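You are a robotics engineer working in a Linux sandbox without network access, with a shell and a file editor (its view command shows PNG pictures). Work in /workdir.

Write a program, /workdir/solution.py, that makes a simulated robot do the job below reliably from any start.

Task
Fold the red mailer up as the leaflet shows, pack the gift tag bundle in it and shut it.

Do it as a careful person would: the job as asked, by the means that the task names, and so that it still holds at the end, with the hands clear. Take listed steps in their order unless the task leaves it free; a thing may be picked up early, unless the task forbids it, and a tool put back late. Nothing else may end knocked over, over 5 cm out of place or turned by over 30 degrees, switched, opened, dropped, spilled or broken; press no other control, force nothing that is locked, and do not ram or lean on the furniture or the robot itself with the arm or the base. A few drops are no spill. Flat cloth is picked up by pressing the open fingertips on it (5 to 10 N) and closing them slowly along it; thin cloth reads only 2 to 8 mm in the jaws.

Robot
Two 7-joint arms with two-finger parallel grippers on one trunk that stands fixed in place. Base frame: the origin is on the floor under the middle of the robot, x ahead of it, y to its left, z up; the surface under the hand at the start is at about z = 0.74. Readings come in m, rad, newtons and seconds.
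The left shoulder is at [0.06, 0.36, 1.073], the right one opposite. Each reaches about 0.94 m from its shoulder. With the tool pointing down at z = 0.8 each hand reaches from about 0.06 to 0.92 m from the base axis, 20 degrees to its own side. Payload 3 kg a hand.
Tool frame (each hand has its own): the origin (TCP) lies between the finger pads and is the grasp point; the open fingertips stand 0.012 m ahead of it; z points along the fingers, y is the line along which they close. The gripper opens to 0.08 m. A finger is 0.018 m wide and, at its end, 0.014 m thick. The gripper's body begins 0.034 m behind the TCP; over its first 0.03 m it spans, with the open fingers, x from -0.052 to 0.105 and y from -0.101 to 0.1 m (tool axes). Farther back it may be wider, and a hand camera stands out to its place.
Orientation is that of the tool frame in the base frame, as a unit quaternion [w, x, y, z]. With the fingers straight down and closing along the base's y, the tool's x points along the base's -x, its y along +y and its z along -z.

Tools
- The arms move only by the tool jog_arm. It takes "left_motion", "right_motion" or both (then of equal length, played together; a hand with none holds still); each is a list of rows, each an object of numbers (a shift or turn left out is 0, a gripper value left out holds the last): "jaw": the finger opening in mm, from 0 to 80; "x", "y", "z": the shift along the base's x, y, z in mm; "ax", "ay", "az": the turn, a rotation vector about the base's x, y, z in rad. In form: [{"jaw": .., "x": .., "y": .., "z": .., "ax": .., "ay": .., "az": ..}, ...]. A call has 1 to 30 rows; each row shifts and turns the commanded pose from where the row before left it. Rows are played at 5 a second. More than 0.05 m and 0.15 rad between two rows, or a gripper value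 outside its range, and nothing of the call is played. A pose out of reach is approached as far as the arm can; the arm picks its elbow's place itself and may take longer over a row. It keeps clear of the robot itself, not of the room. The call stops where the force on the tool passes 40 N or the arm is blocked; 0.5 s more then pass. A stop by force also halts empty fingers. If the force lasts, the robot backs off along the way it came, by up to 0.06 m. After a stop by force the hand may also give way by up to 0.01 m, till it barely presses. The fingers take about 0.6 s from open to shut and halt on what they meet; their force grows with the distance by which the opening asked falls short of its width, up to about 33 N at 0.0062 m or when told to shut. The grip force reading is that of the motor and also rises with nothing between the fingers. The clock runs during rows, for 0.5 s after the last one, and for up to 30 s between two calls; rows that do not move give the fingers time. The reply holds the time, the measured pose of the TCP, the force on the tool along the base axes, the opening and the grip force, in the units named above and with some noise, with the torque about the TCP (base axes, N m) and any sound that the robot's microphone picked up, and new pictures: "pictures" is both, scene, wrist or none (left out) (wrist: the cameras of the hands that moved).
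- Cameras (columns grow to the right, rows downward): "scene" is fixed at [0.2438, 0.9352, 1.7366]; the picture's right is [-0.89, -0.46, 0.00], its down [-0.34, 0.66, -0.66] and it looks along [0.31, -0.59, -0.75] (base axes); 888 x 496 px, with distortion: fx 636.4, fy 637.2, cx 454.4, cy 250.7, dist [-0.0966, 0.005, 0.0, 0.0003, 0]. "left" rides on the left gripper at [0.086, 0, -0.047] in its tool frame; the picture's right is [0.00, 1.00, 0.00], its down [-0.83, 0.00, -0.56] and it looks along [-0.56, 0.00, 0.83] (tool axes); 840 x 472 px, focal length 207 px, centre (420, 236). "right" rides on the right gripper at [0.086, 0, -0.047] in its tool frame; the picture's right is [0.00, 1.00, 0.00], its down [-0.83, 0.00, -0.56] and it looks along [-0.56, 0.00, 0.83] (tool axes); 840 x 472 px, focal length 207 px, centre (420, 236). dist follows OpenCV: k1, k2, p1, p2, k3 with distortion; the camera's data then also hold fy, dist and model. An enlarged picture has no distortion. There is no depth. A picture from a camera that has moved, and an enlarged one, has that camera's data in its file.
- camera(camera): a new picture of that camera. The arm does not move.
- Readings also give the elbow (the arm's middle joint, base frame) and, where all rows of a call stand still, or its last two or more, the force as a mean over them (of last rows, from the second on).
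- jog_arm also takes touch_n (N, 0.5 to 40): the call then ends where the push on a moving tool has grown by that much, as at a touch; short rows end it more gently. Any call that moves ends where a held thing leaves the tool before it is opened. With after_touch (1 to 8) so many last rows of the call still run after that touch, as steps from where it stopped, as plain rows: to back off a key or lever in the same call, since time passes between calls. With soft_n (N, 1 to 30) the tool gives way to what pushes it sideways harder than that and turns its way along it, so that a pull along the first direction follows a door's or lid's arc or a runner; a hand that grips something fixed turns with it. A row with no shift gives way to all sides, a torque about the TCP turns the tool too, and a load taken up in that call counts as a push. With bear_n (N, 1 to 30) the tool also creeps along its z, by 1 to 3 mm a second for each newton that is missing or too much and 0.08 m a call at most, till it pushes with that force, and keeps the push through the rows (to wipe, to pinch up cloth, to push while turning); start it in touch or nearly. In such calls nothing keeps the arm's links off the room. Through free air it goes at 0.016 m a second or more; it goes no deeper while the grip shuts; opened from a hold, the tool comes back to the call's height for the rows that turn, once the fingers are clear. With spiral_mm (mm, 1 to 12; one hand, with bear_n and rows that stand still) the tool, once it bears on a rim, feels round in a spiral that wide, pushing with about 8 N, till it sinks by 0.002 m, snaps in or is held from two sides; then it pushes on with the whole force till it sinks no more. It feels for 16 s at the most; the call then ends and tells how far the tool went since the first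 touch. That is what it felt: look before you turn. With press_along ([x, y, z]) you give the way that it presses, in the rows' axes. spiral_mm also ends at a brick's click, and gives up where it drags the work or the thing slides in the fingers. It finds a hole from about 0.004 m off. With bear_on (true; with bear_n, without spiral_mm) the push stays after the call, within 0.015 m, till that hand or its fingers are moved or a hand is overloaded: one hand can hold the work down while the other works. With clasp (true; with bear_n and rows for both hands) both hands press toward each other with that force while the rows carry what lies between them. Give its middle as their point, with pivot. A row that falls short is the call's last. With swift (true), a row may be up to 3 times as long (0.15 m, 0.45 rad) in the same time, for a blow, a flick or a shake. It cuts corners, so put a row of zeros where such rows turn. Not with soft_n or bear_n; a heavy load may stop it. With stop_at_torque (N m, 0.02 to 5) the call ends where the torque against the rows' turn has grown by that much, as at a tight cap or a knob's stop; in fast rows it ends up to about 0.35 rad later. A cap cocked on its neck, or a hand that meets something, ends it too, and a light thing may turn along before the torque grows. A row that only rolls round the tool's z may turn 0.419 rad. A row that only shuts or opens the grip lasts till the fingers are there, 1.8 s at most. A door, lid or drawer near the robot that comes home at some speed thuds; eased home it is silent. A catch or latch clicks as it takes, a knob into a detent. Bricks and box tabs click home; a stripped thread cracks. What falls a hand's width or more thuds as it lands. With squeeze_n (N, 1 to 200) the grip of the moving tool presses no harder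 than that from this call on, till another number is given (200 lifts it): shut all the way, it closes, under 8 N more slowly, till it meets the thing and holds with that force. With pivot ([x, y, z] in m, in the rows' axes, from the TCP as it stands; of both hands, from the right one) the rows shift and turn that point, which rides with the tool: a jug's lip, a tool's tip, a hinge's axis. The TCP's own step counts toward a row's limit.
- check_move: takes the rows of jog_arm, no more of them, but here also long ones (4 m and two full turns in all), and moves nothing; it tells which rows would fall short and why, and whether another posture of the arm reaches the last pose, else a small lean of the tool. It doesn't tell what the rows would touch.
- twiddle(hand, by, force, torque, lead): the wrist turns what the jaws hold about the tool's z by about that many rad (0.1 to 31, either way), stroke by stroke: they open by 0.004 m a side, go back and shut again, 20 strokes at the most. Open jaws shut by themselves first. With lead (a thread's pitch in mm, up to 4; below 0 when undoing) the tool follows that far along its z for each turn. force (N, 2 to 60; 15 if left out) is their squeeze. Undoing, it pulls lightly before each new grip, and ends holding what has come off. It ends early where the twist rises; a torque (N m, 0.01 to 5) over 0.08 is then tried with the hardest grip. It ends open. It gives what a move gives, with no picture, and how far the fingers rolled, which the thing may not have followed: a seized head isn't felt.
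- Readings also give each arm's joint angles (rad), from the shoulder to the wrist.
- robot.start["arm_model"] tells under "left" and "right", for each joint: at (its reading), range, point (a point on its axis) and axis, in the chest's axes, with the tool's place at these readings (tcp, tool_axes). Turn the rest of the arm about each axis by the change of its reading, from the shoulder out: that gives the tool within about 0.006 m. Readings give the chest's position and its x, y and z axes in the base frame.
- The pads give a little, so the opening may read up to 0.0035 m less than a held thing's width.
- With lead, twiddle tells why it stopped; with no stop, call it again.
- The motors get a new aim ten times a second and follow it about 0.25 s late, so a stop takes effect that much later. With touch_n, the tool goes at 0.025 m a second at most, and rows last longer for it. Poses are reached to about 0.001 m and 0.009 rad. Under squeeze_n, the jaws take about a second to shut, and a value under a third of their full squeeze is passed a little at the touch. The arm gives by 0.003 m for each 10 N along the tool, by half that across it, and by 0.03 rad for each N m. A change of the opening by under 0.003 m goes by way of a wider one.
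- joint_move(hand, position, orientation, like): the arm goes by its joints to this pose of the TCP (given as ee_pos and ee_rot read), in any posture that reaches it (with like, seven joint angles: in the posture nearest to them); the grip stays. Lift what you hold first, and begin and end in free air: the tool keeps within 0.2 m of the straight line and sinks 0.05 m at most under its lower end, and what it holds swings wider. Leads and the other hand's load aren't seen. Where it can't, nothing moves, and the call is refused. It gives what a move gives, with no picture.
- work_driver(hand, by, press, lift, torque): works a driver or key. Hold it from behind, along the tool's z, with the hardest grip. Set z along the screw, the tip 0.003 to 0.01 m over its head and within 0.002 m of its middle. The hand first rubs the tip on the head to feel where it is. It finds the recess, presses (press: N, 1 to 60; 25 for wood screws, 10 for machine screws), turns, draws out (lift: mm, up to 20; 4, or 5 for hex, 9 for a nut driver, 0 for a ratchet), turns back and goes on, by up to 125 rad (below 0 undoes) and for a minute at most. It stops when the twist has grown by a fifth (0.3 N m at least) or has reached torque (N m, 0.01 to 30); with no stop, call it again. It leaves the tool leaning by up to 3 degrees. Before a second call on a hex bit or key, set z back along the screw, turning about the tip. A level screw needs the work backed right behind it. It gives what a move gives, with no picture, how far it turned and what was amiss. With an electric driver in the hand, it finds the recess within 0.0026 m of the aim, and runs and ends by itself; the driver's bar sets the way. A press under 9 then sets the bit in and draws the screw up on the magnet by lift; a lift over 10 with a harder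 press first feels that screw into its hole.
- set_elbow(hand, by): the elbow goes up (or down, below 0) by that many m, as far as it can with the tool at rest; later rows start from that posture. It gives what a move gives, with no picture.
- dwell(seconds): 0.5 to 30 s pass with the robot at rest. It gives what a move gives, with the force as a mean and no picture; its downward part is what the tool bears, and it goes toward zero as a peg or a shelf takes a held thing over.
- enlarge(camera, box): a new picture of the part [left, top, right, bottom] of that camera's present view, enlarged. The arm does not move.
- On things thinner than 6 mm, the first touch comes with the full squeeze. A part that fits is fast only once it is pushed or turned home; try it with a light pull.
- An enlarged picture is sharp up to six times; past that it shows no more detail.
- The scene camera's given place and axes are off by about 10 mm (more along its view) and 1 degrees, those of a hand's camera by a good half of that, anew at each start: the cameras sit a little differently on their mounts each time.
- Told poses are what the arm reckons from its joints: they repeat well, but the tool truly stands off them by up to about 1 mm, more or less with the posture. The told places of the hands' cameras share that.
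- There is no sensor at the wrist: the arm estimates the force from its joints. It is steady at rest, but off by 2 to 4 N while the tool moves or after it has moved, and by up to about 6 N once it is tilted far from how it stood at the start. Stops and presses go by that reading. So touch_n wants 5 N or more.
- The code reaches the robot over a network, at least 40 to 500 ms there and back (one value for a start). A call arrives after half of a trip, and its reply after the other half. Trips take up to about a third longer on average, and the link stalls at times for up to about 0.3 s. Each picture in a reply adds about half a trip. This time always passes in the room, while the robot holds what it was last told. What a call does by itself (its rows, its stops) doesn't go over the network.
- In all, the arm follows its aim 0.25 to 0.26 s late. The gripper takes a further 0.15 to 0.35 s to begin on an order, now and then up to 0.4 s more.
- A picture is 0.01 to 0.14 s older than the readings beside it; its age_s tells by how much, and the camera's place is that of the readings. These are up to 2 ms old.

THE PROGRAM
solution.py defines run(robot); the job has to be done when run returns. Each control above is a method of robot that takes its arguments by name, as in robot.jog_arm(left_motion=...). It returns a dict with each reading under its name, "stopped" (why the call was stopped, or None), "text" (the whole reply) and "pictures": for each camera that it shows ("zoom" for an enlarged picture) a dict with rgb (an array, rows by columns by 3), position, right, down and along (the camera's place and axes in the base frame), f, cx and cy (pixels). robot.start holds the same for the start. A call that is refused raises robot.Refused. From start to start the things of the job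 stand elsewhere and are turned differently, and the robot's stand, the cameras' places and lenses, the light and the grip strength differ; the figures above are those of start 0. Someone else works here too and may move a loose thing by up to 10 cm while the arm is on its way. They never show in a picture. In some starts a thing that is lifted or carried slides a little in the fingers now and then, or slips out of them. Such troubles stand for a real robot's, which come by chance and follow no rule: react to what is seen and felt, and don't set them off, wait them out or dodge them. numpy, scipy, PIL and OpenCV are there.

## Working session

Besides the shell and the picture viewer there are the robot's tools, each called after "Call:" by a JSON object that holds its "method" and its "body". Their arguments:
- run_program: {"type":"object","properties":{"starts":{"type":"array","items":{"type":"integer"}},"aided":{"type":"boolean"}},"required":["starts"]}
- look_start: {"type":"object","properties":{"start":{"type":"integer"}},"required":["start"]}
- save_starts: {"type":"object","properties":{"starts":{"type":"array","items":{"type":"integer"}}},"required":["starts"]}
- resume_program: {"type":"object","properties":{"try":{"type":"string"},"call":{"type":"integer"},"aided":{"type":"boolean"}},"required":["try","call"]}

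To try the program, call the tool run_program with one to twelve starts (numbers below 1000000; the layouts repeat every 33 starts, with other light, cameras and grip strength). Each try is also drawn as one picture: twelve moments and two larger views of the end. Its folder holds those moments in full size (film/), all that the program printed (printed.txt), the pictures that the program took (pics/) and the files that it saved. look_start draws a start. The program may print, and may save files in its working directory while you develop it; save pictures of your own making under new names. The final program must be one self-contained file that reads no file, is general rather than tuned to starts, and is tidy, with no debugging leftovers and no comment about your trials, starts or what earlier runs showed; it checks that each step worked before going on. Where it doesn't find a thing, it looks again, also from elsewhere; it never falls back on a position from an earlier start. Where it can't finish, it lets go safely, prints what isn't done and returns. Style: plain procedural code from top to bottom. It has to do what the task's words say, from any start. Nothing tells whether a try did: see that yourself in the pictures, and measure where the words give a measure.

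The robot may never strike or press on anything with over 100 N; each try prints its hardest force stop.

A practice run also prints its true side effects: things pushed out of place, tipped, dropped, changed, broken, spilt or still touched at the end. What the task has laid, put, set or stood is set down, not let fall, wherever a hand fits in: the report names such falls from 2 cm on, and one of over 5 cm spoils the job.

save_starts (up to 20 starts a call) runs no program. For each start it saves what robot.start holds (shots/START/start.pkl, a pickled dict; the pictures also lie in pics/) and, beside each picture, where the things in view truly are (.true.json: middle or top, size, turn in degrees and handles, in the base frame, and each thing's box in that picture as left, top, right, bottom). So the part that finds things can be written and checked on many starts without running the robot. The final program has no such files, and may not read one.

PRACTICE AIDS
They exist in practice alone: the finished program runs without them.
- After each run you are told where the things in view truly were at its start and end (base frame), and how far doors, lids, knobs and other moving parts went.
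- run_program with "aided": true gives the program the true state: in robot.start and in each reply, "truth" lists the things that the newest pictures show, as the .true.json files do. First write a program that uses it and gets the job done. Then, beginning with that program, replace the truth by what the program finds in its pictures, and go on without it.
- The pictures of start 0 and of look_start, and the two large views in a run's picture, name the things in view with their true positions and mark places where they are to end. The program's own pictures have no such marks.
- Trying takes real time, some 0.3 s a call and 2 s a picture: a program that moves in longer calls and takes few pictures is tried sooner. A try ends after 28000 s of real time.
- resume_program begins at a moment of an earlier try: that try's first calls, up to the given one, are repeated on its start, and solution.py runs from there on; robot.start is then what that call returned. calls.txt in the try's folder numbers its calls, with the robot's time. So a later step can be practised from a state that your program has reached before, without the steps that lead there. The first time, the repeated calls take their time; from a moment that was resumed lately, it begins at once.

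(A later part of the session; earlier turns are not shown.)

View /tmp/m.png

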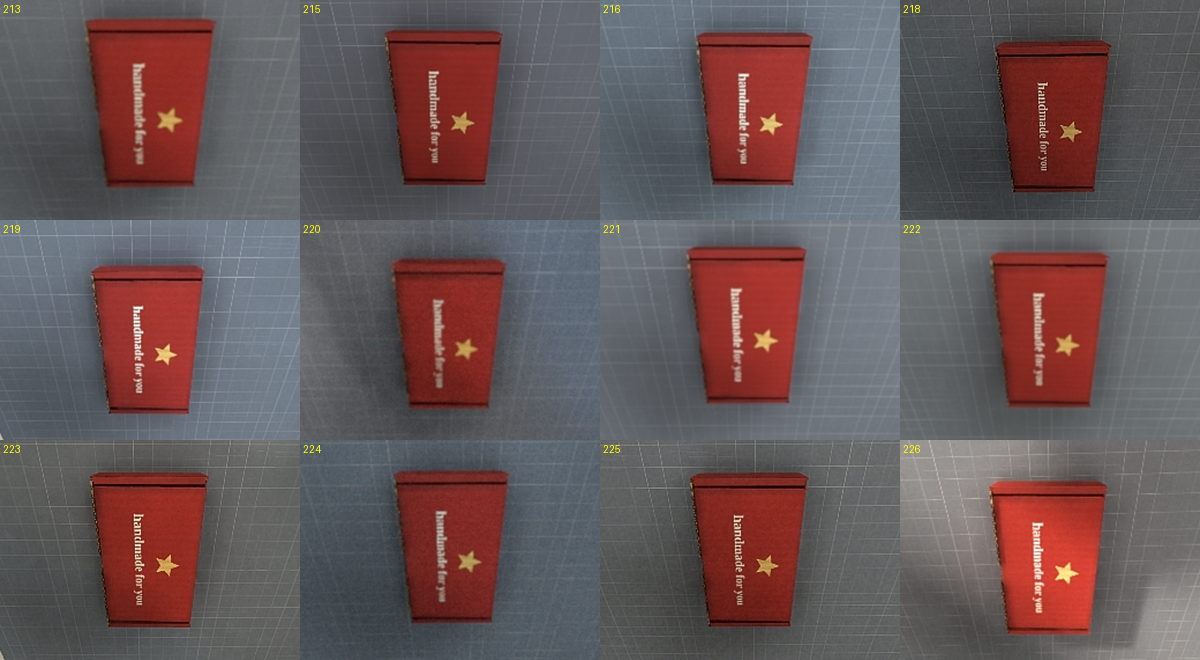

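Call:
{"method": "run_program", "body": {"starts": [227,228,229,230,231,232,233,234,235,236,237,239]}}

```text
start 227: the program ran to its end; ended at 721 s after 304 calls; force stops 0; side effects: none; picture: runs/103_start227/film.png
truly, at the start (base frame, m): red mailer middle [0.61, 0.027, 0.741], turned -78.0 degrees; gift tag bundle middle [0.72, -0.236, 0.751], turned -47.0 degrees; red mailer inside top [0.614, 0.027, 0.742], turned -78.0 degrees; red mailer left wall top middle [0.583, 0.162, 0.741], turned to 0.0 degrees (shut 90.0, open 0.0); red mailer left inner wall middle [0.577, 0.188, 0.741], turned to 0.0 degrees (shut 90.0, open 0.0); red mailer left outer wall middle [0.588, 0.135, 0.741], turned to -0.0 degrees (shut 90.0, open 0.0); red mailer left front ear middle [0.514, 0.116, 0.741], turned to -0.0 degrees (shut 90.0, open 0.0); red mailer left back ear middle [0.664, 0.146, 0.741], turned to 0.0 degrees (shut 90.0, open 0.0); red mailer front wall middle [0.534, 0.011, 0.741], turned to 0.0 degrees (shut 90.0, open 0.0); red mailer right inner wall middle [0.644, -0.135, 0.741], turned to 0.0 degrees (shut 90.0, open 0.0); reindeer hind leg middle [0.652, -0.54, 0.754], turned -90.0 degrees; red mailer back wall middle [0.687, 0.042, 0.741], turned to -0.0 degrees (shut 90.0, open 0.0); red mailer right wall top middle [0.638, -0.109, 0.741], turned to 0.0 degrees (shut 90.0, open 0.0); red mailer left lid wing middle [0.746, 0.152, 0.741], turned to 0.0 degrees (shut 90.0, open 0.0); red mailer right front ear middle [0.557, -0.093, 0.741], turned to -0.0 degrees (shut 90.0, open 0.0); red mailer right outer wall middle [0.633, -0.082, 0.741], turned to -0.0 degrees (shut 90.0, open 0.0)
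truly, at the end (base frame, m): red mailer middle [0.608, 0.017, 0.741], turned 0.0 degrees; gift tag bundle middle [0.61, 0.017, 0.753], turned 93.0 degrees; red mailer inside top [0.608, 0.021, 0.742], turned 0.0 degrees; reindeer hind leg middle [0.652, -0.54, 0.754], turned -90.0 degrees; brush tree middle [0.662, 0.785, 0.78], turned -90.0 degrees; reindeer foreleg middle [0.652, -0.597, 0.754], turned -90.0 degrees; lamp post middle [0.567, 0.805, 0.778], turned -90.0 degrees; brush tree middle [0.747, 0.775, 0.78], turned -90.0 degrees; red mailer front wall middle [0.608, -0.037, 0.766], turned to 89.3 degrees (shut 90.0, open 0.0); red mailer tuck flap middle [0.608, -0.035, 0.765], turned to 88.4 degrees (shut 90.0, open 0.0); ribbed rest middle [0.652, -0.625, 0.746], turned 0.0 degrees; red mailer right front ear middle [0.691, -0.014, 0.765], turned to 89.5 degrees (shut 90.0, open 0.0); reindeer hind leg middle [0.652, -0.654, 0.754], turned -90.0 degrees; red mailer left front ear middle [0.524, -0.014, 0.765], turned to 89.5 degrees (shut 90.0, open 0.0); red mailer lid middle [0.608, 0.017, 0.789], turned to 91.1 degrees (shut 90.0, open 0.0); red mailer right wall top middle [0.691, 0.017, 0.791], turned to 87.5 degrees (shut 90.0, open 0.0)
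truly, parts that move: red mailer left wall top turns from 90 (shut) to 0 (open) degrees: 0 at the start, 0 to 102.8 on the way, 89.8 at the end; red mailer left inner wall turns from 90 (shut) to 0 (open) degrees: 0 at the start, 0 to 110.5 on the way, 89.4 at the end; red mailer left outer wall turns from 90 (shut) to 0 (open) degrees: -0 at the start, -0 to 90.5 on the way, 89.5 at the end; red mailer left front ear turns from 90 (shut) to 0 (open) degrees: -0 at the start, -52.3 to 160 on the way, 89.5 at the end; red mailer left back ear turns from 90 (shut) to 0 (open) degrees: 0 at the start, -29.5 to 152.8 on the way, 89.5 at the end; red mailer front wall turns from 90 (shut) to 0 (open) degrees: 0 at the start, 0 to 155.7 on the way, 89.3 at the end; red mailer right inner wall turns from 90 (shut) to 0 (open) degrees: 0 at the start, 0 to 101.3 on the way, 91.6 at the end; red mailer back wall turns from 90 (shut) to 0 (open) degrees: -0 at the start, -0.1 to 153.4 on the way, 91.1 at the end
The mailer is folded, packed and shut.

start 228: the program ran to its end; ended at 717 s after 314 calls; force stops 0; side effects: none; picture: runs/103_start228/film.png
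truly, at the start (base frame, m): red mailer middle [0.633, 0.128, 0.741], turned -161.0 degrees; gift tag bundle middle [0.681, -0.209, 0.751], turned -147.0 degrees; red mailer inside top [0.634, 0.125, 0.742], turned -161.0 degrees; red mailer front wall middle [0.607, 0.202, 0.741], turned to 0.0 degrees (shut 90.0, open 0.0); red mailer left front ear middle [0.708, 0.237, 0.741], turned to -0.0 degrees (shut 90.0, open 0.0); red mailer right lid wing middle [0.595, -0.052, 0.741], turned to 0.0 degrees (shut 90.0, open 0.0); red mailer left outer wall middle [0.738, 0.165, 0.741], turned to -0.0 degrees (shut 90.0, open 0.0); red mailer left wall top middle [0.763, 0.175, 0.741], turned to 0.0 degrees (shut 90.0, open 0.0); red mailer right front ear middle [0.507, 0.165, 0.741], turned to -0.0 degrees (shut 90.0, open 0.0); red mailer left inner wall middle [0.789, 0.184, 0.741], turned to 0.0 degrees (shut 90.0, open 0.0); red mailer right outer wall middle [0.528, 0.091, 0.741], turned to -0.0 degrees (shut 90.0, open 0.0); red mailer right back ear middle [0.558, 0.02, 0.741], turned to 0.0 degrees (shut 90.0, open 0.0); red mailer back wall middle [0.659, 0.054, 0.741], turned to -0.0 degrees (shut 90.0, open 0.0); red mailer left back ear middle [0.759, 0.092, 0.741], turned to 0.0 degrees (shut 90.0, open 0.0); red mailer right wall top middle [0.503, 0.082, 0.741], turned to 0.0 degrees (shut 90.0, open 0.0); red mailer tuck flap middle [0.709, -0.089, 0.741], turned to -0.0 degrees (shut 90.0, open 0.0)
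truly, at the end (base frame, m): red mailer middle [0.564, 0.019, 0.741], turned 0.0 degrees; gift tag bundle middle [0.565, 0.023, 0.753], turned -89.0 degrees; red mailer inside top [0.564, 0.023, 0.742], turned 0.0 degrees; reindeer hind leg middle [0.602, -0.54, 0.754], turned -90.0 degrees; brush tree middle [0.612, 0.785, 0.78], turned -90.0 degrees; brush tree middle [0.697, 0.775, 0.78], turned -90.0 degrees; lamp post middle [0.517, 0.805, 0.778], turned -90.0 degrees; red mailer front wall middle [0.564, -0.035, 0.766], turned to 89.5 degrees (shut 90.0, open 0.0); red mailer tuck flap middle [0.564, -0.033, 0.765], turned to 88.2 degrees (shut 90.0, open 0.0); ribbed rest middle [0.602, -0.625, 0.746], turned 0.0 degrees; red mailer right front ear middle [0.648, -0.011, 0.765], turned to 89.5 degrees (shut 90.0, open 0.0); red mailer right wall top middle [0.648, 0.019, 0.791], turned to 87.7 degrees (shut 90.0, open 0.0); red mailer lid middle [0.564, 0.019, 0.789], turned to 91.3 degrees (shut 90.0, open 0.0); red mailer right lid wing middle [0.638, 0.018, 0.771], turned to 99.8 degrees (shut 90.0, open 0.0); red mailer right inner wall middle [0.645, 0.019, 0.767], turned to 91.6 degrees (shut 90.0, open 0.0); red mailer right outer wall middle [0.65, 0.019, 0.766], turned to 89.5 degrees (shut 90.0, open 0.0)
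truly, parts that move: red mailer front wall turns from 90 (shut) to 0 (open) degrees: 0 at the start, 0 to 161.6 on the way, 89.5 at the end; red mailer left front ear turns from 90 (shut) to 0 (open) degrees: -0 at the start, -72.6 to 155.4 on the way, 89.5 at the end; red mailer right lid wing turns from 90 (shut) to 0 (open) degrees: 0 at the start, -0.8 to 172 on the way, 99.8 at the end; red mailer left outer wall turns from 90 (shut) to 0 (open) degrees: -0 at the start, -0 to 90.5 on the way, 89.5 at the end; red mailer left wall top turns from 90 (shut) to 0 (open) degrees: 0 at the start, -0.1 to 100.3 on the way, 88.5 at the end; red mailer right front ear turns from 90 (shut) to 0 (open) degrees: -0 at the start, -70 to 162.6 on the way, 89.5 at the end; red mailer left inner wall turns from 90 (shut) to 0 (open) degrees: 0 at the start, -0.1 to 102 on the way, 90.6 at the end; red mailer right outer wall turns from 90 (shut) to 0 (open) degrees: -0 at the start, -0 to 90.5 on the way, 89.5 at the end
The mailer is folded, packed and shut.

start 229: the program ran to its end; ended at 770 s after 308 calls; force stops 0; side effects: none; picture: runs/103_start229/film.png
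truly, at the start (base frame, m): red mailer middle [0.538, 0.059, 0.741], turned -108.0 degrees; gift tag bundle middle [0.729, -0.124, 0.751], turned 63.0 degrees; red mailer inside top [0.542, 0.058, 0.742], turned -108.0 degrees; red mailer left inner wall middle [0.589, 0.216, 0.741], turned to 0.0 degrees (shut 90.0, open 0.0); red mailer left wall top middle [0.581, 0.191, 0.741], turned to 0.0 degrees (shut 90.0, open 0.0); red mailer left outer wall middle [0.572, 0.165, 0.741], turned to -0.0 degrees (shut 90.0, open 0.0); red mailer left back ear middle [0.644, 0.137, 0.741], turned to 0.0 degrees (shut 90.0, open 0.0); red mailer left front ear middle [0.498, 0.184, 0.741], turned to -0.0 degrees (shut 90.0, open 0.0); red mailer left lid wing middle [0.718, 0.102, 0.741], turned to 0.0 degrees (shut 90.0, open 0.0); red mailer back wall middle [0.613, 0.035, 0.741], turned to -0.0 degrees (shut 90.0, open 0.0); red mailer right lid wing middle [0.659, -0.081, 0.741], turned to 0.0 degrees (shut 90.0, open 0.0); red mailer front wall middle [0.464, 0.083, 0.741], turned to 0.0 degrees (shut 90.0, open 0.0); red mailer right back ear middle [0.579, -0.066, 0.741], turned to 0.0 degrees (shut 90.0, open 0.0); red mailer right inner wall middle [0.488, -0.098, 0.741], turned to 0.0 degrees (shut 90.0, open 0.0); red mailer right wall top middle [0.496, -0.073, 0.741], turned to 0.0 degrees (shut 90.0, open 0.0); red mailer lid middle [0.687, 0.011, 0.741], turned to -0.0 degrees (shut 90.0, open 0.0)
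truly, at the end (base frame, m): red mailer middle [0.562, 0.017, 0.741], turned 0.0 degrees; gift tag bundle middle [0.563, 0.02, 0.753], turned 89.0 degrees; red mailer inside top [0.562, 0.021, 0.742], turned 0.0 degrees; reindeer hind leg middle [0.602, -0.54, 0.754], turned -90.0 degrees; brush tree middle [0.612, 0.785, 0.78], turned -90.0 degrees; brush tree middle [0.697, 0.775, 0.78], turned -90.0 degrees; lamp post middle [0.517, 0.805, 0.778], turned -90.0 degrees; red mailer front wall middle [0.562, -0.036, 0.766], turned to 90.6 degrees (shut 90.0, open 0.0); red mailer tuck flap middle [0.562, -0.034, 0.765], turned to 86.9 degrees (shut 90.0, open 0.0); ribbed rest middle [0.602, -0.625, 0.746], turned 0.0 degrees; red mailer right front ear middle [0.645, -0.013, 0.764], turned to 89.5 degrees (shut 90.0, open 0.0); red mailer right wall top middle [0.646, 0.017, 0.791], turned to 88.8 degrees (shut 90.0, open 0.0); red mailer lid middle [0.562, 0.018, 0.789], turned to 92.5 degrees (shut 90.0, open 0.0); red mailer right lid wing middle [0.636, 0.017, 0.771], turned to 100.9 degrees (shut 90.0, open 0.0); red mailer right inner wall middle [0.643, 0.017, 0.767], turned to 90.4 degrees (shut 90.0, open 0.0); red mailer right outer wall middle [0.648, 0.017, 0.766], turned to 89.5 degrees (shut 90.0, open 0.0)
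truly, parts that move: red mailer left inner wall turns from 90 (shut) to 0 (open) degrees: 0 at the start, 0 to 102 on the way, 91 at the end; red mailer left wall top turns from 90 (shut) to 0 (open) degrees: 0 at the start, 0 to 101.4 on the way, 88.2 at the end; red mailer left outer wall turns from 90 (shut) to 0 (open) degrees: -0 at the start, -0 to 90.5 on the way, 89.5 at the end; red mailer left back ear turns from 90 (shut) to 0 (open) degrees: 0 at the start, -35.1 to 153.6 on the way, 89.5 at the end; red mailer left front ear turns from 90 (shut) to 0 (open) degrees: -0 at the start, -68.8 to 158.5 on the way, 89.5 at the end; red mailer left lid wing turns from 90 (shut) to 0 (open) degrees: 0 at the start, 0 to 172 on the way, 100.5 at the end; red mailer back wall turns from 90 (shut) to 0 (open) degrees: -0 at the start, -0 to 154.7 on the way, 89.8 at the end; red mailer right lid wing turns from 90 (shut) to 0 (open) degrees: 0 at the start, -1.2 to 172 on the way, 100.9 at the end
The mailer is folded, packed and shut.

start 230: the program ran to its end; ended at 810 s after 352 calls; force stops 0; side effects: none; picture: runs/103_start230/film.png
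truly, at the start (base frame, m): red mailer middle [0.707, 0.117, 0.741], turned 25.0 degrees; gift tag bundle middle [0.839, -0.082, 0.751], turned 45.0 degrees; red mailer inside top [0.706, 0.121, 0.742], turned 25.0 degrees; red mailer tuck flap middle [0.61, 0.326, 0.741], turned to -0.0 degrees (shut 90.0, open 0.0); red mailer left lid wing middle [0.554, 0.22, 0.741], turned to 0.0 degrees (shut 90.0, open 0.0); red mailer lid middle [0.642, 0.258, 0.741], turned to -0.0 degrees (shut 90.0, open 0.0); red mailer left back ear middle [0.578, 0.142, 0.741], turned to 0.0 degrees (shut 90.0, open 0.0); red mailer back wall middle [0.674, 0.188, 0.741], turned to -0.0 degrees (shut 90.0, open 0.0); red mailer right lid wing middle [0.728, 0.301, 0.741], turned to 0.0 degrees (shut 90.0, open 0.0); red mailer right back ear middle [0.771, 0.232, 0.741], turned to 0.0 degrees (shut 90.0, open 0.0); red mailer left front ear middle [0.643, 0.002, 0.741], turned to -0.0 degrees (shut 90.0, open 0.0); red mailer left outer wall middle [0.607, 0.07, 0.741], turned to -0.0 degrees (shut 90.0, open 0.0); red mailer left wall top middle [0.582, 0.059, 0.741], turned to -0.0 degrees (shut 90.0, open 0.0); red mailer left inner wall middle [0.558, 0.047, 0.741], turned to -0.0 degrees (shut 90.0, open 0.0); red mailer right outer wall middle [0.808, 0.164, 0.741], turned to -0.0 degrees (shut 90.0, open 0.0); red mailer right wall top middle [0.833, 0.175, 0.741], turned to 0.0 degrees (shut 90.0, open 0.0)
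truly, at the end (base frame, m): red mailer middle [0.714, 0.015, 0.741], turned 0.0 degrees; gift tag bundle middle [0.715, 0.017, 0.753], turned 90.0 degrees; red mailer inside top [0.714, 0.019, 0.742], turned 0.0 degrees; reindeer hind leg middle [0.752, -0.49, 0.754], turned -90.0 degrees; reindeer foreleg middle [0.752, -0.547, 0.754], turned -90.0 degrees; ribbed rest middle [0.752, -0.575, 0.746], turned 0.0 degrees; red mailer front wall middle [0.714, -0.038, 0.766], turned to 89.1 degrees (shut 90.0, open 0.0); red mailer tuck flap middle [0.714, -0.036, 0.765], turned to 88.6 degrees (shut 90.0, open 0.0); reindeer hind leg middle [0.752, -0.604, 0.754], turned -90.0 degrees; red mailer left front ear middle [0.631, -0.015, 0.765], turned to 89.5 degrees (shut 90.0, open 0.0); red mailer left wall top middle [0.631, 0.016, 0.791], turned to 90.2 degrees (shut 90.0, open 0.0); lamp post middle [0.667, 0.855, 0.778], turned -90.0 degrees; red mailer left lid wing middle [0.64, 0.014, 0.771], turned to 100.2 degrees (shut 90.0, open 0.0); red mailer lid middle [0.714, 0.015, 0.789], turned to 90.9 degrees (shut 90.0, open 0.0); red mailer left inner wall middle [0.634, 0.016, 0.766], turned to 89.0 degrees (shut 90.0, open 0.0); red mailer left outer wall middle [0.628, 0.016, 0.766], turned to 89.5 degrees (shut 90.0, open 0.0)
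truly, parts that move: red mailer tuck flap turns from 90 (shut) to 0 (open) degrees: -0 at the start, -0 to 110 on the way, 88.6 at the end; red mailer left lid wing turns from 90 (shut) to 0 (open) degrees: 0 at the start, 0 to 172 on the way, 100.2 at the end; red mailer lid turns from 90 (shut) to 0 (open) degrees: -0 at the start, -43.8 to 90.9 on the way, 90.9 at the end; red mailer left back ear turns from 90 (shut) to 0 (open) degrees: 0 at the start, -27.5 to 150 on the way, 89.5 at the end; red mailer back wall turns from 90 (shut) to 0 (open) degrees: -0 at the start, -0.2 to 152.6 on the way, 91.3 at the end; red mailer right lid wing turns from 90 (shut) to 0 (open) degrees: 0 at the start, -1.1 to 172 on the way, 99.8 at the end; red mailer right back ear turns from 90 (shut) to 0 (open) degrees: 0 at the start, -10.5 to 151.5 on the way, 89.5 at the end; red mailer left front ear turns from 90 (shut) to 0 (open) degrees: -0 at the start, -71.9 to 161.2 on the way, 89.5 at the end
The mailer is folded, packed and shut.

start 231: the program ran to its end; ended at 737 s after 342 calls; force stops 1, the hardest at 40 N; side effects: none; picture: runs/103_start231/film.png
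truly, at the start (base frame, m): red mailer middle [0.653, 0.206, 0.741], turned -4.0 degrees; gift tag bundle middle [0.577, -0.008, 0.751], turned 180.0 degrees; red mailer inside top [0.653, 0.21, 0.742], turned -4.0 degrees; red mailer left back ear middle [0.551, 0.289, 0.741], turned to 0.0 degrees (shut 90.0, open 0.0); red mailer left lid wing middle [0.567, 0.369, 0.741], turned to 0.0 degrees (shut 90.0, open 0.0); red mailer left inner wall middle [0.488, 0.216, 0.741], turned to 0.0 degrees (shut 90.0, open 0.0); red mailer left wall top middle [0.515, 0.214, 0.741], turned to 0.0 degrees (shut 90.0, open 0.0); red mailer left outer wall middle [0.542, 0.213, 0.741], turned to -0.0 degrees (shut 90.0, open 0.0); red mailer front wall middle [0.648, 0.128, 0.741], turned to 0.0 degrees (shut 90.0, open 0.0); red mailer left front ear middle [0.542, 0.136, 0.741], turned to -0.0 degrees (shut 90.0, open 0.0); reindeer hind leg middle [0.652, -0.439, 0.754], turned -90.0 degrees; red mailer back wall middle [0.658, 0.284, 0.741], turned to -0.0 degrees (shut 90.0, open 0.0); red mailer lid middle [0.662, 0.361, 0.741], turned to -0.0 degrees (shut 90.0, open 0.0); red mailer right front ear middle [0.754, 0.123, 0.741], turned to -0.0 degrees (shut 90.0, open 0.0); red mailer tuck flap middle [0.667, 0.436, 0.741], turned to -0.0 degrees (shut 90.0, open 0.0); reindeer foreleg middle [0.652, -0.497, 0.754], turned -90.0 degrees
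truly, at the end (base frame, m): red mailer middle [0.611, 0.015, 0.741], turned 1.0 degrees; gift tag bundle middle [0.612, 0.016, 0.753], turned -90.0 degrees; red mailer inside top [0.611, 0.019, 0.742], turned 1.0 degrees; reindeer hind leg middle [0.652, -0.439, 0.754], turned -90.0 degrees; reindeer foreleg middle [0.652, -0.497, 0.754], turned -90.0 degrees; ribbed rest middle [0.652, -0.525, 0.746], turned 0.0 degrees; reindeer hind leg middle [0.652, -0.553, 0.754], turned -90.0 degrees; reindeer foreleg middle [0.652, -0.611, 0.754], turned -90.0 degrees; red mailer front wall middle [0.612, -0.039, 0.766], turned to 89.3 degrees (shut 90.0, open 0.0); red mailer tuck flap middle [0.612, -0.037, 0.765], turned to 88.3 degrees (shut 90.0, open 0.0); red mailer right front ear middle [0.695, -0.015, 0.765], turned to 89.5 degrees (shut 90.0, open 0.0); red mailer left front ear middle [0.528, -0.016, 0.765], turned to 89.5 degrees (shut 90.0, open 0.0); red mailer lid middle [0.611, 0.015, 0.789], turned to 91.1 degrees (shut 90.0, open 0.0); red mailer right wall top middle [0.695, 0.016, 0.791], turned to 88.5 degrees (shut 90.0, open 0.0); red mailer left wall top middle [0.527, 0.014, 0.791], turned to 88.4 degrees (shut 90.0, open 0.0); red mailer right lid wing middle [0.685, 0.015, 0.771], turned to 102.3 degrees (shut 90.0, open 0.0)
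truly, parts that move: red mailer left back ear turns from 90 (shut) to 0 (open) degrees: 0 at the start, -32.8 to 150.4 on the way, 89.5 at the end; red mailer left lid wing turns from 90 (shut) to 0 (open) degrees: 0 at the start, 0 to 172 on the way, 100.1 at the end; red mailer left inner wall turns from 90 (shut) to 0 (open) degrees: 0 at the start, 0 to 103 on the way, 90.8 at the end; red mailer left wall top turns from 90 (shut) to 0 (open) degrees: 0 at the start, -0.2 to 92.7 on the way, 88.4 at the end; red mailer left outer wall turns from 90 (shut) to 0 (open) degrees: -0 at the start, -0 to 90.5 on the way, 89.5 at the end; red mailer front wall turns from 90 (shut) to 0 (open) degrees: 0 at the start, 0 to 160.6 on the way, 89.3 at the end; red mailer left front ear turns from 90 (shut) to 0 (open) degrees: -0 at the start, -69.4 to 157.1 on the way, 89.5 at the end; red mailer back wall turns from 90 (shut) to 0 (open) degrees: -0 at the start, -0.1 to 154.2 on the way, 91.1 at the end
The mailer is folded, packed and shut.

start 232: the program ran to its end; ended at 806 s after 323 calls; force stops 0; side effects: none; picture: runs/103_start232/film.png
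truly, at the start (base frame, m): red mailer middle [0.579, 0.161, 0.741], turned -94.0 degrees; gift tag bundle middle [0.718, -0.128, 0.751], turned -59.0 degrees; red mailer inside top [0.583, 0.161, 0.742], turned -94.0 degrees; red mailer left outer wall middle [0.587, 0.272, 0.741], turned to -0.0 degrees (shut 90.0, open 0.0); red mailer left wall top middle [0.588, 0.299, 0.741], turned to 0.0 degrees (shut 90.0, open 0.0); red mailer left inner wall middle [0.59, 0.326, 0.741], turned to 0.0 degrees (shut 90.0, open 0.0); red mailer left front ear middle [0.509, 0.272, 0.741], turned to -0.0 degrees (shut 90.0, open 0.0); red mailer left back ear middle [0.663, 0.262, 0.741], turned to 0.0 degrees (shut 90.0, open 0.0); red mailer front wall middle [0.501, 0.166, 0.741], turned to 0.0 degrees (shut 90.0, open 0.0); red mailer back wall middle [0.658, 0.156, 0.741], turned to -0.0 degrees (shut 90.0, open 0.0); red mailer left lid wing middle [0.743, 0.247, 0.741], turned to 0.0 degrees (shut 90.0, open 0.0); red mailer lid middle [0.735, 0.151, 0.741], turned to -0.0 degrees (shut 90.0, open 0.0); red mailer right outer wall middle [0.572, 0.05, 0.741], turned to -0.0 degrees (shut 90.0, open 0.0); red mailer right front ear middle [0.496, 0.06, 0.741], turned to -0.0 degrees (shut 90.0, open 0.0); red mailer right back ear middle [0.649, 0.05, 0.741], turned to 0.0 degrees (shut 90.0, open 0.0); red mailer right wall top middle [0.57, 0.023, 0.741], turned to 0.0 degrees (shut 90.0, open 0.0)
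truly, at the end (base frame, m): red mailer middle [0.56, 0.019, 0.741], turned 0.0 degrees; gift tag bundle middle [0.561, 0.02, 0.753], turned 91.0 degrees; red mailer inside top [0.56, 0.023, 0.742], turned 0.0 degrees; reindeer hind leg middle [0.602, -0.49, 0.754], turned -90.0 degrees; reindeer foreleg middle [0.602, -0.547, 0.754], turned -90.0 degrees; ribbed rest middle [0.602, -0.575, 0.746], turned 0.0 degrees; reindeer hind leg middle [0.602, -0.604, 0.754], turned -90.0 degrees; red mailer front wall middle [0.561, -0.034, 0.766], turned to 89.3 degrees (shut 90.0, open 0.0); red mailer tuck flap middle [0.561, -0.032, 0.765], turned to 88.3 degrees (shut 90.0, open 0.0); brush tree middle [0.612, 0.835, 0.78], turned -90.0 degrees; brush tree middle [0.697, 0.825, 0.78], turned -90.0 degrees; red mailer right front ear middle [0.644, -0.011, 0.765], turned to 89.5 degrees (shut 90.0, open 0.0); red mailer right wall top middle [0.644, 0.02, 0.791], turned to 88.1 degrees (shut 90.0, open 0.0); reindeer foreleg middle [0.602, -0.661, 0.754], turned -90.0 degrees; red mailer lid middle [0.56, 0.019, 0.789], turned to 91.1 degrees (shut 90.0, open 0.0); red mailer right lid wing middle [0.634, 0.019, 0.771], turned to 100.5 degrees (shut 90.0, open 0.0)
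truly, parts that move: red mailer left outer wall turns from 90 (shut) to 0 (open) degrees: -0 at the start, -0 to 90.5 on the way, 89.5 at the end; red mailer left wall top turns from 90 (shut) to 0 (open) degrees: 0 at the start, 0 to 100.3 on the way, 88.1 at the end; red mailer left inner wall turns from 90 (shut) to 0 (open) degrees: 0 at the start, 0 to 102.8 on the way, 91 at the end; red mailer left front ear turns from 90 (shut) to 0 (open) degrees: -0 at the start, -63.1 to 157.4 on the way, 89.5 at the end; red mailer left back ear turns from 90 (shut) to 0 (open) degrees: 0 at the start, -32.8 to 151.7 on the way, 89.5 at the end; red mailer front wall turns from 90 (shut) to 0 (open) degrees: 0 at the start, 0 to 158.8 on the way, 89.3 at the end; red mailer back wall turns from 90 (shut) to 0 (open) degrees: -0 at the start, -0 to 154.2 on the way, 91.1 at the end; red mailer left lid wing turns from 90 (shut) to 0 (open) degrees: 0 at the start, 0 to 172 on the way, 100.4 at the end
The mailer is folded, packed and shut.

start 233: the program ran to its end; ended at 828 s after 339 calls; force stops 4, the hardest at 40 N; side effects: none; picture: runs/103_start233/film.png
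truly, at the start (base frame, m): red mailer middle [0.529, 0.229, 0.741], turned 25.0 degrees; gift tag bundle middle [0.725, 0.016, 0.751], turned -122.0 degrees; red mailer inside top [0.528, 0.232, 0.742], turned 25.0 degrees; red mailer right lid wing middle [0.549, 0.412, 0.741], turned to 0.0 degrees (shut 90.0, open 0.0); red mailer right back ear middle [0.593, 0.344, 0.741], turned to 0.0 degrees (shut 90.0, open 0.0); red mailer lid middle [0.463, 0.37, 0.741], turned to -0.0 degrees (shut 90.0, open 0.0); red mailer back wall middle [0.496, 0.3, 0.741], turned to -0.0 degrees (shut 90.0, open 0.0); red mailer tuck flap middle [0.432, 0.437, 0.741], turned to 0.0 degrees (shut 90.0, open 0.0); red mailer right outer wall middle [0.63, 0.276, 0.741], turned to -0.0 degrees (shut 90.0, open 0.0); red mailer right wall top middle [0.654, 0.287, 0.741], turned to 0.0 degrees (shut 90.0, open 0.0); red mailer right inner wall middle [0.679, 0.299, 0.741], turned to 0.0 degrees (shut 90.0, open 0.0); red mailer left lid wing middle [0.375, 0.331, 0.741], turned to 0.0 degrees (shut 90.0, open 0.0); red mailer left front ear middle [0.465, 0.114, 0.741], turned to -0.0 degrees (shut 90.0, open 0.0); red mailer right front ear middle [0.658, 0.204, 0.741], turned to -0.0 degrees (shut 90.0, open 0.0); red mailer left back ear middle [0.4, 0.253, 0.741], turned to 0.0 degrees (shut 90.0, open 0.0); red mailer front wall middle [0.562, 0.158, 0.741], turned to 0.0 degrees (shut 90.0, open 0.0)
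truly, at the end (base frame, m): red mailer middle [0.56, 0.014, 0.741], turned -1.0 degrees; gift tag bundle middle [0.561, 0.016, 0.753], turned -90.0 degrees; red mailer inside top [0.56, 0.018, 0.742], turned -1.0 degrees; reindeer hind leg middle [0.602, -0.439, 0.754], turned -90.0 degrees; reindeer foreleg middle [0.602, -0.497, 0.754], turned -90.0 degrees; ribbed rest middle [0.602, -0.525, 0.746], turned 0.0 degrees; reindeer hind leg middle [0.602, -0.553, 0.754], turned -90.0 degrees; red mailer front wall middle [0.559, -0.04, 0.766], turned to 89.2 degrees (shut 90.0, open 0.0); red mailer tuck flap middle [0.559, -0.038, 0.765], turned to 88.5 degrees (shut 90.0, open 0.0); red mailer right front ear middle [0.643, -0.018, 0.765], turned to 89.5 degrees (shut 90.0, open 0.0); red mailer right wall top middle [0.643, 0.013, 0.791], turned to 87.6 degrees (shut 90.0, open 0.0); red mailer lid middle [0.56, 0.014, 0.789], turned to 91.0 degrees (shut 90.0, open 0.0); red mailer right lid wing middle [0.633, 0.012, 0.771], turned to 102.3 degrees (shut 90.0, open 0.0); red mailer right inner wall middle [0.641, 0.013, 0.767], turned to 91.6 degrees (shut 90.0, open 0.0); red mailer right outer wall middle [0.646, 0.013, 0.766], turned to 89.5 degrees (shut 90.0, open 0.0); red mailer left front ear middle [0.476, -0.015, 0.765], turned to 89.5 degrees (shut 90.0, open 0.0)
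truly, parts that move: red mailer right lid wing turns from 90 (shut) to 0 (open) degrees: 0 at the start, -1.1 to 172 on the way, 102.3 at the end; red mailer right back ear turns from 90 (shut) to 0 (open) degrees: 0 at the start, -14.1 to 150 on the way, 89.5 at the end; red mailer lid turns from 90 (shut) to 0 (open) degrees: -0 at the start, -42.7 to 91 on the way, 91 at the end; red mailer back wall turns from 90 (shut) to 0 (open) degrees: -0 at the start, -0.1 to 154.5 on the way, 91.3 at the end; red mailer tuck flap turns from 90 (shut) to 0 (open) degrees: 0 at the start, -0.2 to 113.3 on the way, 88.5 at the end; red mailer right outer wall turns from 90 (shut) to 0 (open) degrees: -0 at the start, -0 to 90.4 on the way, 89.5 at the end; red mailer right wall top turns from 90 (shut) to 0 (open) degrees: 0 at the start, 0 to 100.9 on the way, 87.6 at the end; red mailer right inner wall turns from 90 (shut) to 0 (open) degrees: 0 at the start, 0 to 103.7 on the way, 91.6 at the end
The mailer is folded, packed and shut.

start 234: the program ran to its end; ended at 828 s after 356 calls; force stops 3, the hardest at 45 N; side effects: none; picture: runs/103_start234/film.png
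truly, at the start (base frame, m): red mailer middle [0.59, -0.023, 0.741], turned -94.0 degrees; gift tag bundle middle [0.798, -0.225, 0.751], turned -57.0 degrees; red mailer inside top [0.594, -0.023, 0.742], turned -94.0 degrees; red mailer right inner wall middle [0.58, -0.188, 0.741], turned to 0.0 degrees (shut 90.0, open 0.0); red mailer right wall top middle [0.582, -0.161, 0.741], turned to 0.0 degrees (shut 90.0, open 0.0); red mailer right outer wall middle [0.583, -0.134, 0.741], turned to -0.0 degrees (shut 90.0, open 0.0); red mailer right back ear middle [0.66, -0.134, 0.741], turned to 0.0 degrees (shut 90.0, open 0.0); red mailer right front ear middle [0.507, -0.124, 0.741], turned to -0.0 degrees (shut 90.0, open 0.0); red mailer right lid wing middle [0.742, -0.128, 0.741], turned to 0.0 degrees (shut 90.0, open 0.0); red mailer left front ear middle [0.52, 0.088, 0.741], turned to -0.0 degrees (shut 90.0, open 0.0); red mailer left wall top middle [0.599, 0.115, 0.741], turned to 0.0 degrees (shut 90.0, open 0.0); red mailer left inner wall middle [0.6, 0.142, 0.741], turned to 0.0 degrees (shut 90.0, open 0.0); red mailer left outer wall middle [0.597, 0.088, 0.741], turned to -0.0 degrees (shut 90.0, open 0.0); red mailer front wall middle [0.512, -0.018, 0.741], turned to 0.0 degrees (shut 90.0, open 0.0); reindeer hind leg middle [0.652, -0.589, 0.754], turned -90.0 degrees; red mailer back wall middle [0.669, -0.028, 0.741], turned to -0.0 degrees (shut 90.0, open 0.0)
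truly, at the end (base frame, m): red mailer middle [0.613, 0.016, 0.741], turned 0.0 degrees; gift tag bundle middle [0.616, 0.022, 0.753], turned 89.0 degrees; red mailer inside top [0.613, 0.02, 0.742], turned 0.0 degrees; brush tree middle [0.662, 0.735, 0.78], turned -90.0 degrees; lamp post middle [0.567, 0.755, 0.778], turned -90.0 degrees; brush tree middle [0.747, 0.725, 0.78], turned -90.0 degrees; reindeer hind leg middle [0.652, -0.589, 0.754], turned -90.0 degrees; red mailer front wall middle [0.613, -0.038, 0.766], turned to 89.2 degrees (shut 90.0, open 0.0); red mailer tuck flap middle [0.613, -0.036, 0.765], turned to 88.5 degrees (shut 90.0, open 0.0); red mailer right front ear middle [0.696, -0.015, 0.765], turned to 89.5 degrees (shut 90.0, open 0.0); reindeer foreleg middle [0.652, -0.647, 0.754], turned -90.0 degrees; red mailer left front ear middle [0.529, -0.015, 0.765], turned to 89.5 degrees (shut 90.0, open 0.0); red mailer lid middle [0.613, 0.016, 0.789], turned to 91.0 degrees (shut 90.0, open 0.0); little snowman middle [0.547, 0.845, 0.77], turned -90.0 degrees; red mailer right wall top middle [0.697, 0.015, 0.791], turned to 88.1 degrees (shut 90.0, open 0.0); red mailer right lid wing middle [0.688, 0.014, 0.771], turned to 99.0 degrees (shut 90.0, open 0.0)
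truly, parts that move: red mailer right inner wall turns from 90 (shut) to 0 (open) degrees: 0 at the start, 0 to 105.2 on the way, 91 at the end; red mailer right wall top turns from 90 (shut) to 0 (open) degrees: 0 at the start, 0 to 102.3 on the way, 88.1 at the end; red mailer right outer wall turns from 90 (shut) to 0 (open) degrees: -0 at the start, -0 to 90.5 on the way, 89.4 at the end; red mailer right back ear turns from 90 (shut) to 0 (open) degrees: 0 at the start, -13.8 to 151.6 on the way, 89.5 at the end; red mailer right front ear turns from 90 (shut) to 0 (open) degrees: -0 at the start, -70.2 to 154.9 on the way, 89.5 at the end; red mailer right lid wing turns from 90 (shut) to 0 (open) degrees: 0 at the start, -1.1 to 172 on the way, 99 at the end; red mailer left front ear turns from 90 (shut) to 0 (open) degrees: -0 at the start, -70.6 to 164.4 on the way, 89.5 at the end; red mailer left wall top turns from 90 (shut) to 0 (open) degrees: 0 at the start, -0.1 to 101.9 on the way, 89 at the end
The mailer is folded, packed and shut.

start 235: the program ran to its end; ended at 777 s after 314 calls; force stops 1, the hardest at 40 N; side effects: none; picture: runs/103_start235/film.png
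truly, at the start (base frame, m): red mailer middle [0.604, 0.182, 0.741], turned -116.0 degrees; gift tag bundle middle [0.683, -0.028, 0.752], turned -109.0 degrees; red mailer inside top [0.608, 0.18, 0.742], turned -116.0 degrees; red mailer right inner wall middle [0.532, 0.034, 0.741], turned to 0.0 degrees (shut 90.0, open 0.0); red mailer right wall top middle [0.543, 0.058, 0.741], turned to 0.0 degrees (shut 90.0, open 0.0); red mailer right back ear middle [0.626, 0.052, 0.741], turned to 0.0 degrees (shut 90.0, open 0.0); red mailer front wall middle [0.534, 0.216, 0.741], turned to -0.0 degrees (shut 90.0, open 0.0); red mailer left front ear middle [0.582, 0.312, 0.741], turned to -0.0 degrees (shut 90.0, open 0.0); red mailer right outer wall middle [0.555, 0.082, 0.741], turned to 0.0 degrees (shut 90.0, open 0.0); red mailer right lid wing middle [0.704, 0.026, 0.741], turned to -0.0 degrees (shut 90.0, open 0.0); red mailer right front ear middle [0.488, 0.12, 0.741], turned to -0.0 degrees (shut 90.0, open 0.0); red mailer left outer wall middle [0.653, 0.282, 0.741], turned to -0.0 degrees (shut 90.0, open 0.0); red mailer left wall top middle [0.665, 0.306, 0.741], turned to 0.0 degrees (shut 90.0, open 0.0); red mailer left inner wall middle [0.677, 0.33, 0.741], turned to 0.0 degrees (shut 90.0, open 0.0); reindeer hind leg middle [0.602, -0.44, 0.754], turned -90.0 degrees; red mailer back wall middle [0.675, 0.147, 0.741], turned to -0.0 degrees (shut 90.0, open 0.0)
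truly, at the end (base frame, m): red mailer middle [0.562, 0.019, 0.741], turned 0.0 degrees; gift tag bundle middle [0.561, 0.024, 0.753], turned -91.0 degrees; red mailer inside top [0.562, 0.023, 0.742], turned 0.0 degrees; reindeer hind leg middle [0.602, -0.44, 0.754], turned -90.0 degrees; reindeer foreleg middle [0.602, -0.497, 0.754], turned -90.0 degrees; ribbed rest middle [0.602, -0.525, 0.746], turned 0.0 degrees; reindeer hind leg middle [0.602, -0.554, 0.754], turned -90.0 degrees; reindeer foreleg middle [0.602, -0.611, 0.754], turned -90.0 degrees; red mailer front wall middle [0.562, -0.034, 0.766], turned to 89.4 degrees (shut 90.0, open 0.0); red mailer tuck flap middle [0.562, -0.032, 0.765], turned to 88.3 degrees (shut 90.0, open 0.0); red mailer right front ear middle [0.646, -0.012, 0.765], turned to 89.5 degrees (shut 90.0, open 0.0); red mailer right wall top middle [0.646, 0.019, 0.791], turned to 88.2 degrees (shut 90.0, open 0.0); red mailer lid middle [0.562, 0.02, 0.789], turned to 91.2 degrees (shut 90.0, open 0.0); red mailer right lid wing middle [0.636, 0.018, 0.771], turned to 102.6 degrees (shut 90.0, open 0.0); red mailer right inner wall middle [0.643, 0.019, 0.767], turned to 91.0 degrees (shut 90.0, open 0.0); red mailer right outer wall middle [0.648, 0.019, 0.766], turned to 89.5 degrees (shut 90.0, open 0.0)
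truly, parts that move: red mailer right inner wall turns from 90 (shut) to 0 (open) degrees: 0 at the start, 0 to 100.3 on the way, 91 at the end; red mailer right wall top turns from 90 (shut) to 0 (open) degrees: 0 at the start, -0.1 to 102.5 on the way, 88.2 at the end; red mailer right back ear turns from 90 (shut) to 0 (open) degrees: 0 at the start, -12.8 to 153.9 on the way, 89.5 at the end; red mailer front wall turns from 90 (shut) to 0 (open) degrees: -0 at the start, -0.7 to 159.7 on the way, 89.4 at the end; red mailer left front ear turns from 90 (shut) to 0 (open) degrees: -0 at the start, -66.2 to 160.4 on the way, 89.5 at the end; red mailer right outer wall turns from 90 (shut) to 0 (open) degrees: 0 at the start, -0.1 to 90.5 on the way, 89.5 at the end; red mailer right lid wing turns from 90 (shut) to 0 (open) degrees: -0 at the start, -0 to 172 on the way, 102.6 at the end; red mailer right front ear turns from 90 (shut) to 0 (open) degrees: -0 at the start, -66.2 to 160.2 on the way, 89.5 at the end
The mailer is folded, packed and shut.

start 236: the program ran to its end; ended at 778 s after 333 calls; force stops 1, the hardest at 40 N; side effects: none; picture: runs/103_start236/film.png
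truly, at the start (base frame, m): red mailer middle [0.66, 0.12, 0.741], turned -70.0 degrees; gift tag bundle middle [0.729, -0.083, 0.752], turned 65.0 degrees; red mailer inside top [0.664, 0.122, 0.742], turned -70.0 degrees; red mailer left inner wall middle [0.604, 0.276, 0.741], turned to -0.0 degrees (shut 90.0, open 0.0); red mailer left wall top middle [0.613, 0.25, 0.741], turned to -0.0 degrees (shut 90.0, open 0.0); red mailer left front ear middle [0.551, 0.194, 0.741], turned to 0.0 degrees (shut 90.0, open 0.0); red mailer left outer wall middle [0.622, 0.225, 0.741], turned to 0.0 degrees (shut 90.0, open 0.0); red mailer right front ear middle [0.624, -0.006, 0.741], turned to 0.0 degrees (shut 90.0, open 0.0); red mailer left back ear middle [0.696, 0.247, 0.741], turned to 0.0 degrees (shut 90.0, open 0.0); red mailer right inner wall middle [0.716, -0.035, 0.741], turned to -0.0 degrees (shut 90.0, open 0.0); red mailer right wall top middle [0.707, -0.01, 0.741], turned to -0.0 degrees (shut 90.0, open 0.0); red mailer right outer wall middle [0.698, 0.016, 0.741], turned to 0.0 degrees (shut 90.0, open 0.0); red mailer front wall middle [0.587, 0.094, 0.741], turned to 0.0 degrees (shut 90.0, open 0.0); red mailer left lid wing middle [0.776, 0.264, 0.741], turned to 0.0 degrees (shut 90.0, open 0.0); red mailer back wall middle [0.734, 0.147, 0.741], turned to -0.0 degrees (shut 90.0, open 0.0); red mailer right back ear middle [0.769, 0.046, 0.741], turned to 0.0 degrees (shut 90.0, open 0.0)
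truly, at the end (base frame, m): red mailer middle [0.611, 0.016, 0.741], turned -1.0 degrees; gift tag bundle middle [0.615, 0.019, 0.753], turned 86.0 degrees; red mailer inside top [0.611, 0.02, 0.742], turned -1.0 degrees; reindeer hind leg middle [0.652, -0.44, 0.754], turned -90.0 degrees; reindeer foreleg middle [0.652, -0.497, 0.754], turned -90.0 degrees; ribbed rest middle [0.652, -0.525, 0.746], turned 0.0 degrees; reindeer hind leg middle [0.652, -0.554, 0.754], turned -90.0 degrees; reindeer foreleg middle [0.652, -0.611, 0.754], turned -90.0 degrees; red mailer front wall middle [0.61, -0.037, 0.766], turned to 89.5 degrees (shut 90.0, open 0.0); red mailer tuck flap middle [0.61, -0.035, 0.765], turned to 88.2 degrees (shut 90.0, open 0.0); red mailer right front ear middle [0.694, -0.016, 0.765], turned to 89.5 degrees (shut 90.0, open 0.0); red mailer lid middle [0.611, 0.017, 0.789], turned to 91.3 degrees (shut 90.0, open 0.0); red mailer left front ear middle [0.527, -0.012, 0.765], turned to 89.5 degrees (shut 90.0, open 0.0); red mailer right wall top middle [0.695, 0.014, 0.791], turned to 88.1 degrees (shut 90.0, open 0.0); red mailer right lid wing middle [0.685, 0.013, 0.771], turned to 99.8 degrees (shut 90.0, open 0.0); red mailer right inner wall middle [0.692, 0.014, 0.767], turned to 91.1 degrees (shut 90.0, open 0.0)
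truly, parts that move: red mailer left inner wall turns from 90 (shut) to 0 (open) degrees: -0 at the start, -0 to 109.8 on the way, 90.3 at the end; red mailer left wall top turns from 90 (shut) to 0 (open) degrees: -0 at the start, -0.2 to 95.2 on the way, 88.9 at the end; red mailer left front ear turns from 90 (shut) to 0 (open) degrees: 0 at the start, -72 to 157.6 on the way, 89.5 at the end; red mailer left outer wall turns from 90 (shut) to 0 (open) degrees: 0 at the start, 0 to 90.4 on the way, 89.5 at the end; red mailer right front ear turns from 90 (shut) to 0 (open) degrees: 0 at the start, -69.6 to 162.9 on the way, 89.5 at the end; red mailer left back ear turns from 90 (shut) to 0 (open) degrees: 0 at the start, -27.8 to 150.6 on the way, 89.5 at the end; red mailer right inner wall turns from 90 (shut) to 0 (open) degrees: -0 at the start, -0 to 109 on the way, 91.1 at the end; red mailer right wall top turns from 90 (shut) to 0 (open) degrees: -0 at the start, -0 to 100.7 on the way, 88.1 at the end
The mailer is folded, packed and shut.

start 237: the program ran to its end; ended at 777 s after 335 calls; force stops 2, the hardest at 40 N; side effects: none; picture: runs/103_start237/film.png
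truly, at the start (base frame, m): red mailer middle [0.65, 0.034, 0.741], turned -12.0 degrees; gift tag bundle middle [0.719, -0.18, 0.751], turned 89.0 degrees; red mailer inside top [0.651, 0.037, 0.742], turned -12.0 degrees; red mailer lid middle [0.681, 0.186, 0.741], turned to -0.0 degrees (shut 90.0, open 0.0); red mailer left lid wing middle [0.588, 0.208, 0.741], turned to 0.0 degrees (shut 90.0, open 0.0); red mailer back wall middle [0.666, 0.111, 0.741], turned to -0.0 degrees (shut 90.0, open 0.0); red mailer left back ear middle [0.561, 0.13, 0.741], turned to 0.0 degrees (shut 90.0, open 0.0); red mailer tuck flap middle [0.697, 0.259, 0.741], turned to -0.0 degrees (shut 90.0, open 0.0); red mailer right lid wing middle [0.776, 0.169, 0.741], turned to 0.0 degrees (shut 90.0, open 0.0); red mailer left outer wall middle [0.541, 0.056, 0.741], turned to -0.0 degrees (shut 90.0, open 0.0); red mailer right back ear middle [0.77, 0.087, 0.741], turned to 0.0 degrees (shut 90.0, open 0.0); red mailer left wall top middle [0.514, 0.062, 0.741], turned to 0.0 degrees (shut 90.0, open 0.0); red mailer left inner wall middle [0.488, 0.067, 0.741], turned to 0.0 degrees (shut 90.0, open 0.0); red mailer right outer wall middle [0.759, 0.011, 0.741], turned to -0.0 degrees (shut 90.0, open 0.0); red mailer front wall middle [0.634, -0.043, 0.741], turned to 0.0 degrees (shut 90.0, open 0.0); red mailer left front ear middle [0.53, -0.02, 0.741], turned to -0.0 degrees (shut 90.0, open 0.0)
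truly, at the end (base frame, m): red mailer middle [0.613, 0.018, 0.741], turned 0.0 degrees; gift tag bundle middle [0.613, 0.02, 0.753], turned -91.0 degrees; red mailer inside top [0.613, 0.021, 0.742], turned 0.0 degrees; brush tree middle [0.662, 0.735, 0.78], turned -90.0 degrees; lamp post middle [0.567, 0.755, 0.778], turned -90.0 degrees; brush tree middle [0.747, 0.725, 0.78], turned -90.0 degrees; reindeer hind leg middle [0.652, -0.589, 0.754], turned -90.0 degrees; red mailer front wall middle [0.613, -0.036, 0.766], turned to 89.6 degrees (shut 90.0, open 0.0); red mailer tuck flap middle [0.613, -0.034, 0.765], turned to 88.0 degrees (shut 90.0, open 0.0); red mailer right front ear middle [0.697, -0.014, 0.765], turned to 89.5 degrees (shut 90.0, open 0.0); red mailer left front ear middle [0.529, -0.012, 0.765], turned to 89.5 degrees (shut 90.0, open 0.0); little snowman middle [0.547, 0.845, 0.77], turned -90.0 degrees; red mailer lid middle [0.613, 0.018, 0.789], turned to 91.4 degrees (shut 90.0, open 0.0); red mailer right wall top middle [0.697, 0.017, 0.791], turned to 87.7 degrees (shut 90.0, open 0.0); red mailer right lid wing middle [0.688, 0.016, 0.771], turned to 99.9 degrees (shut 90.0, open 0.0); red mailer left wall top middle [0.53, 0.018, 0.791], turned to 89.7 degrees (shut 90.0, open 0.0)
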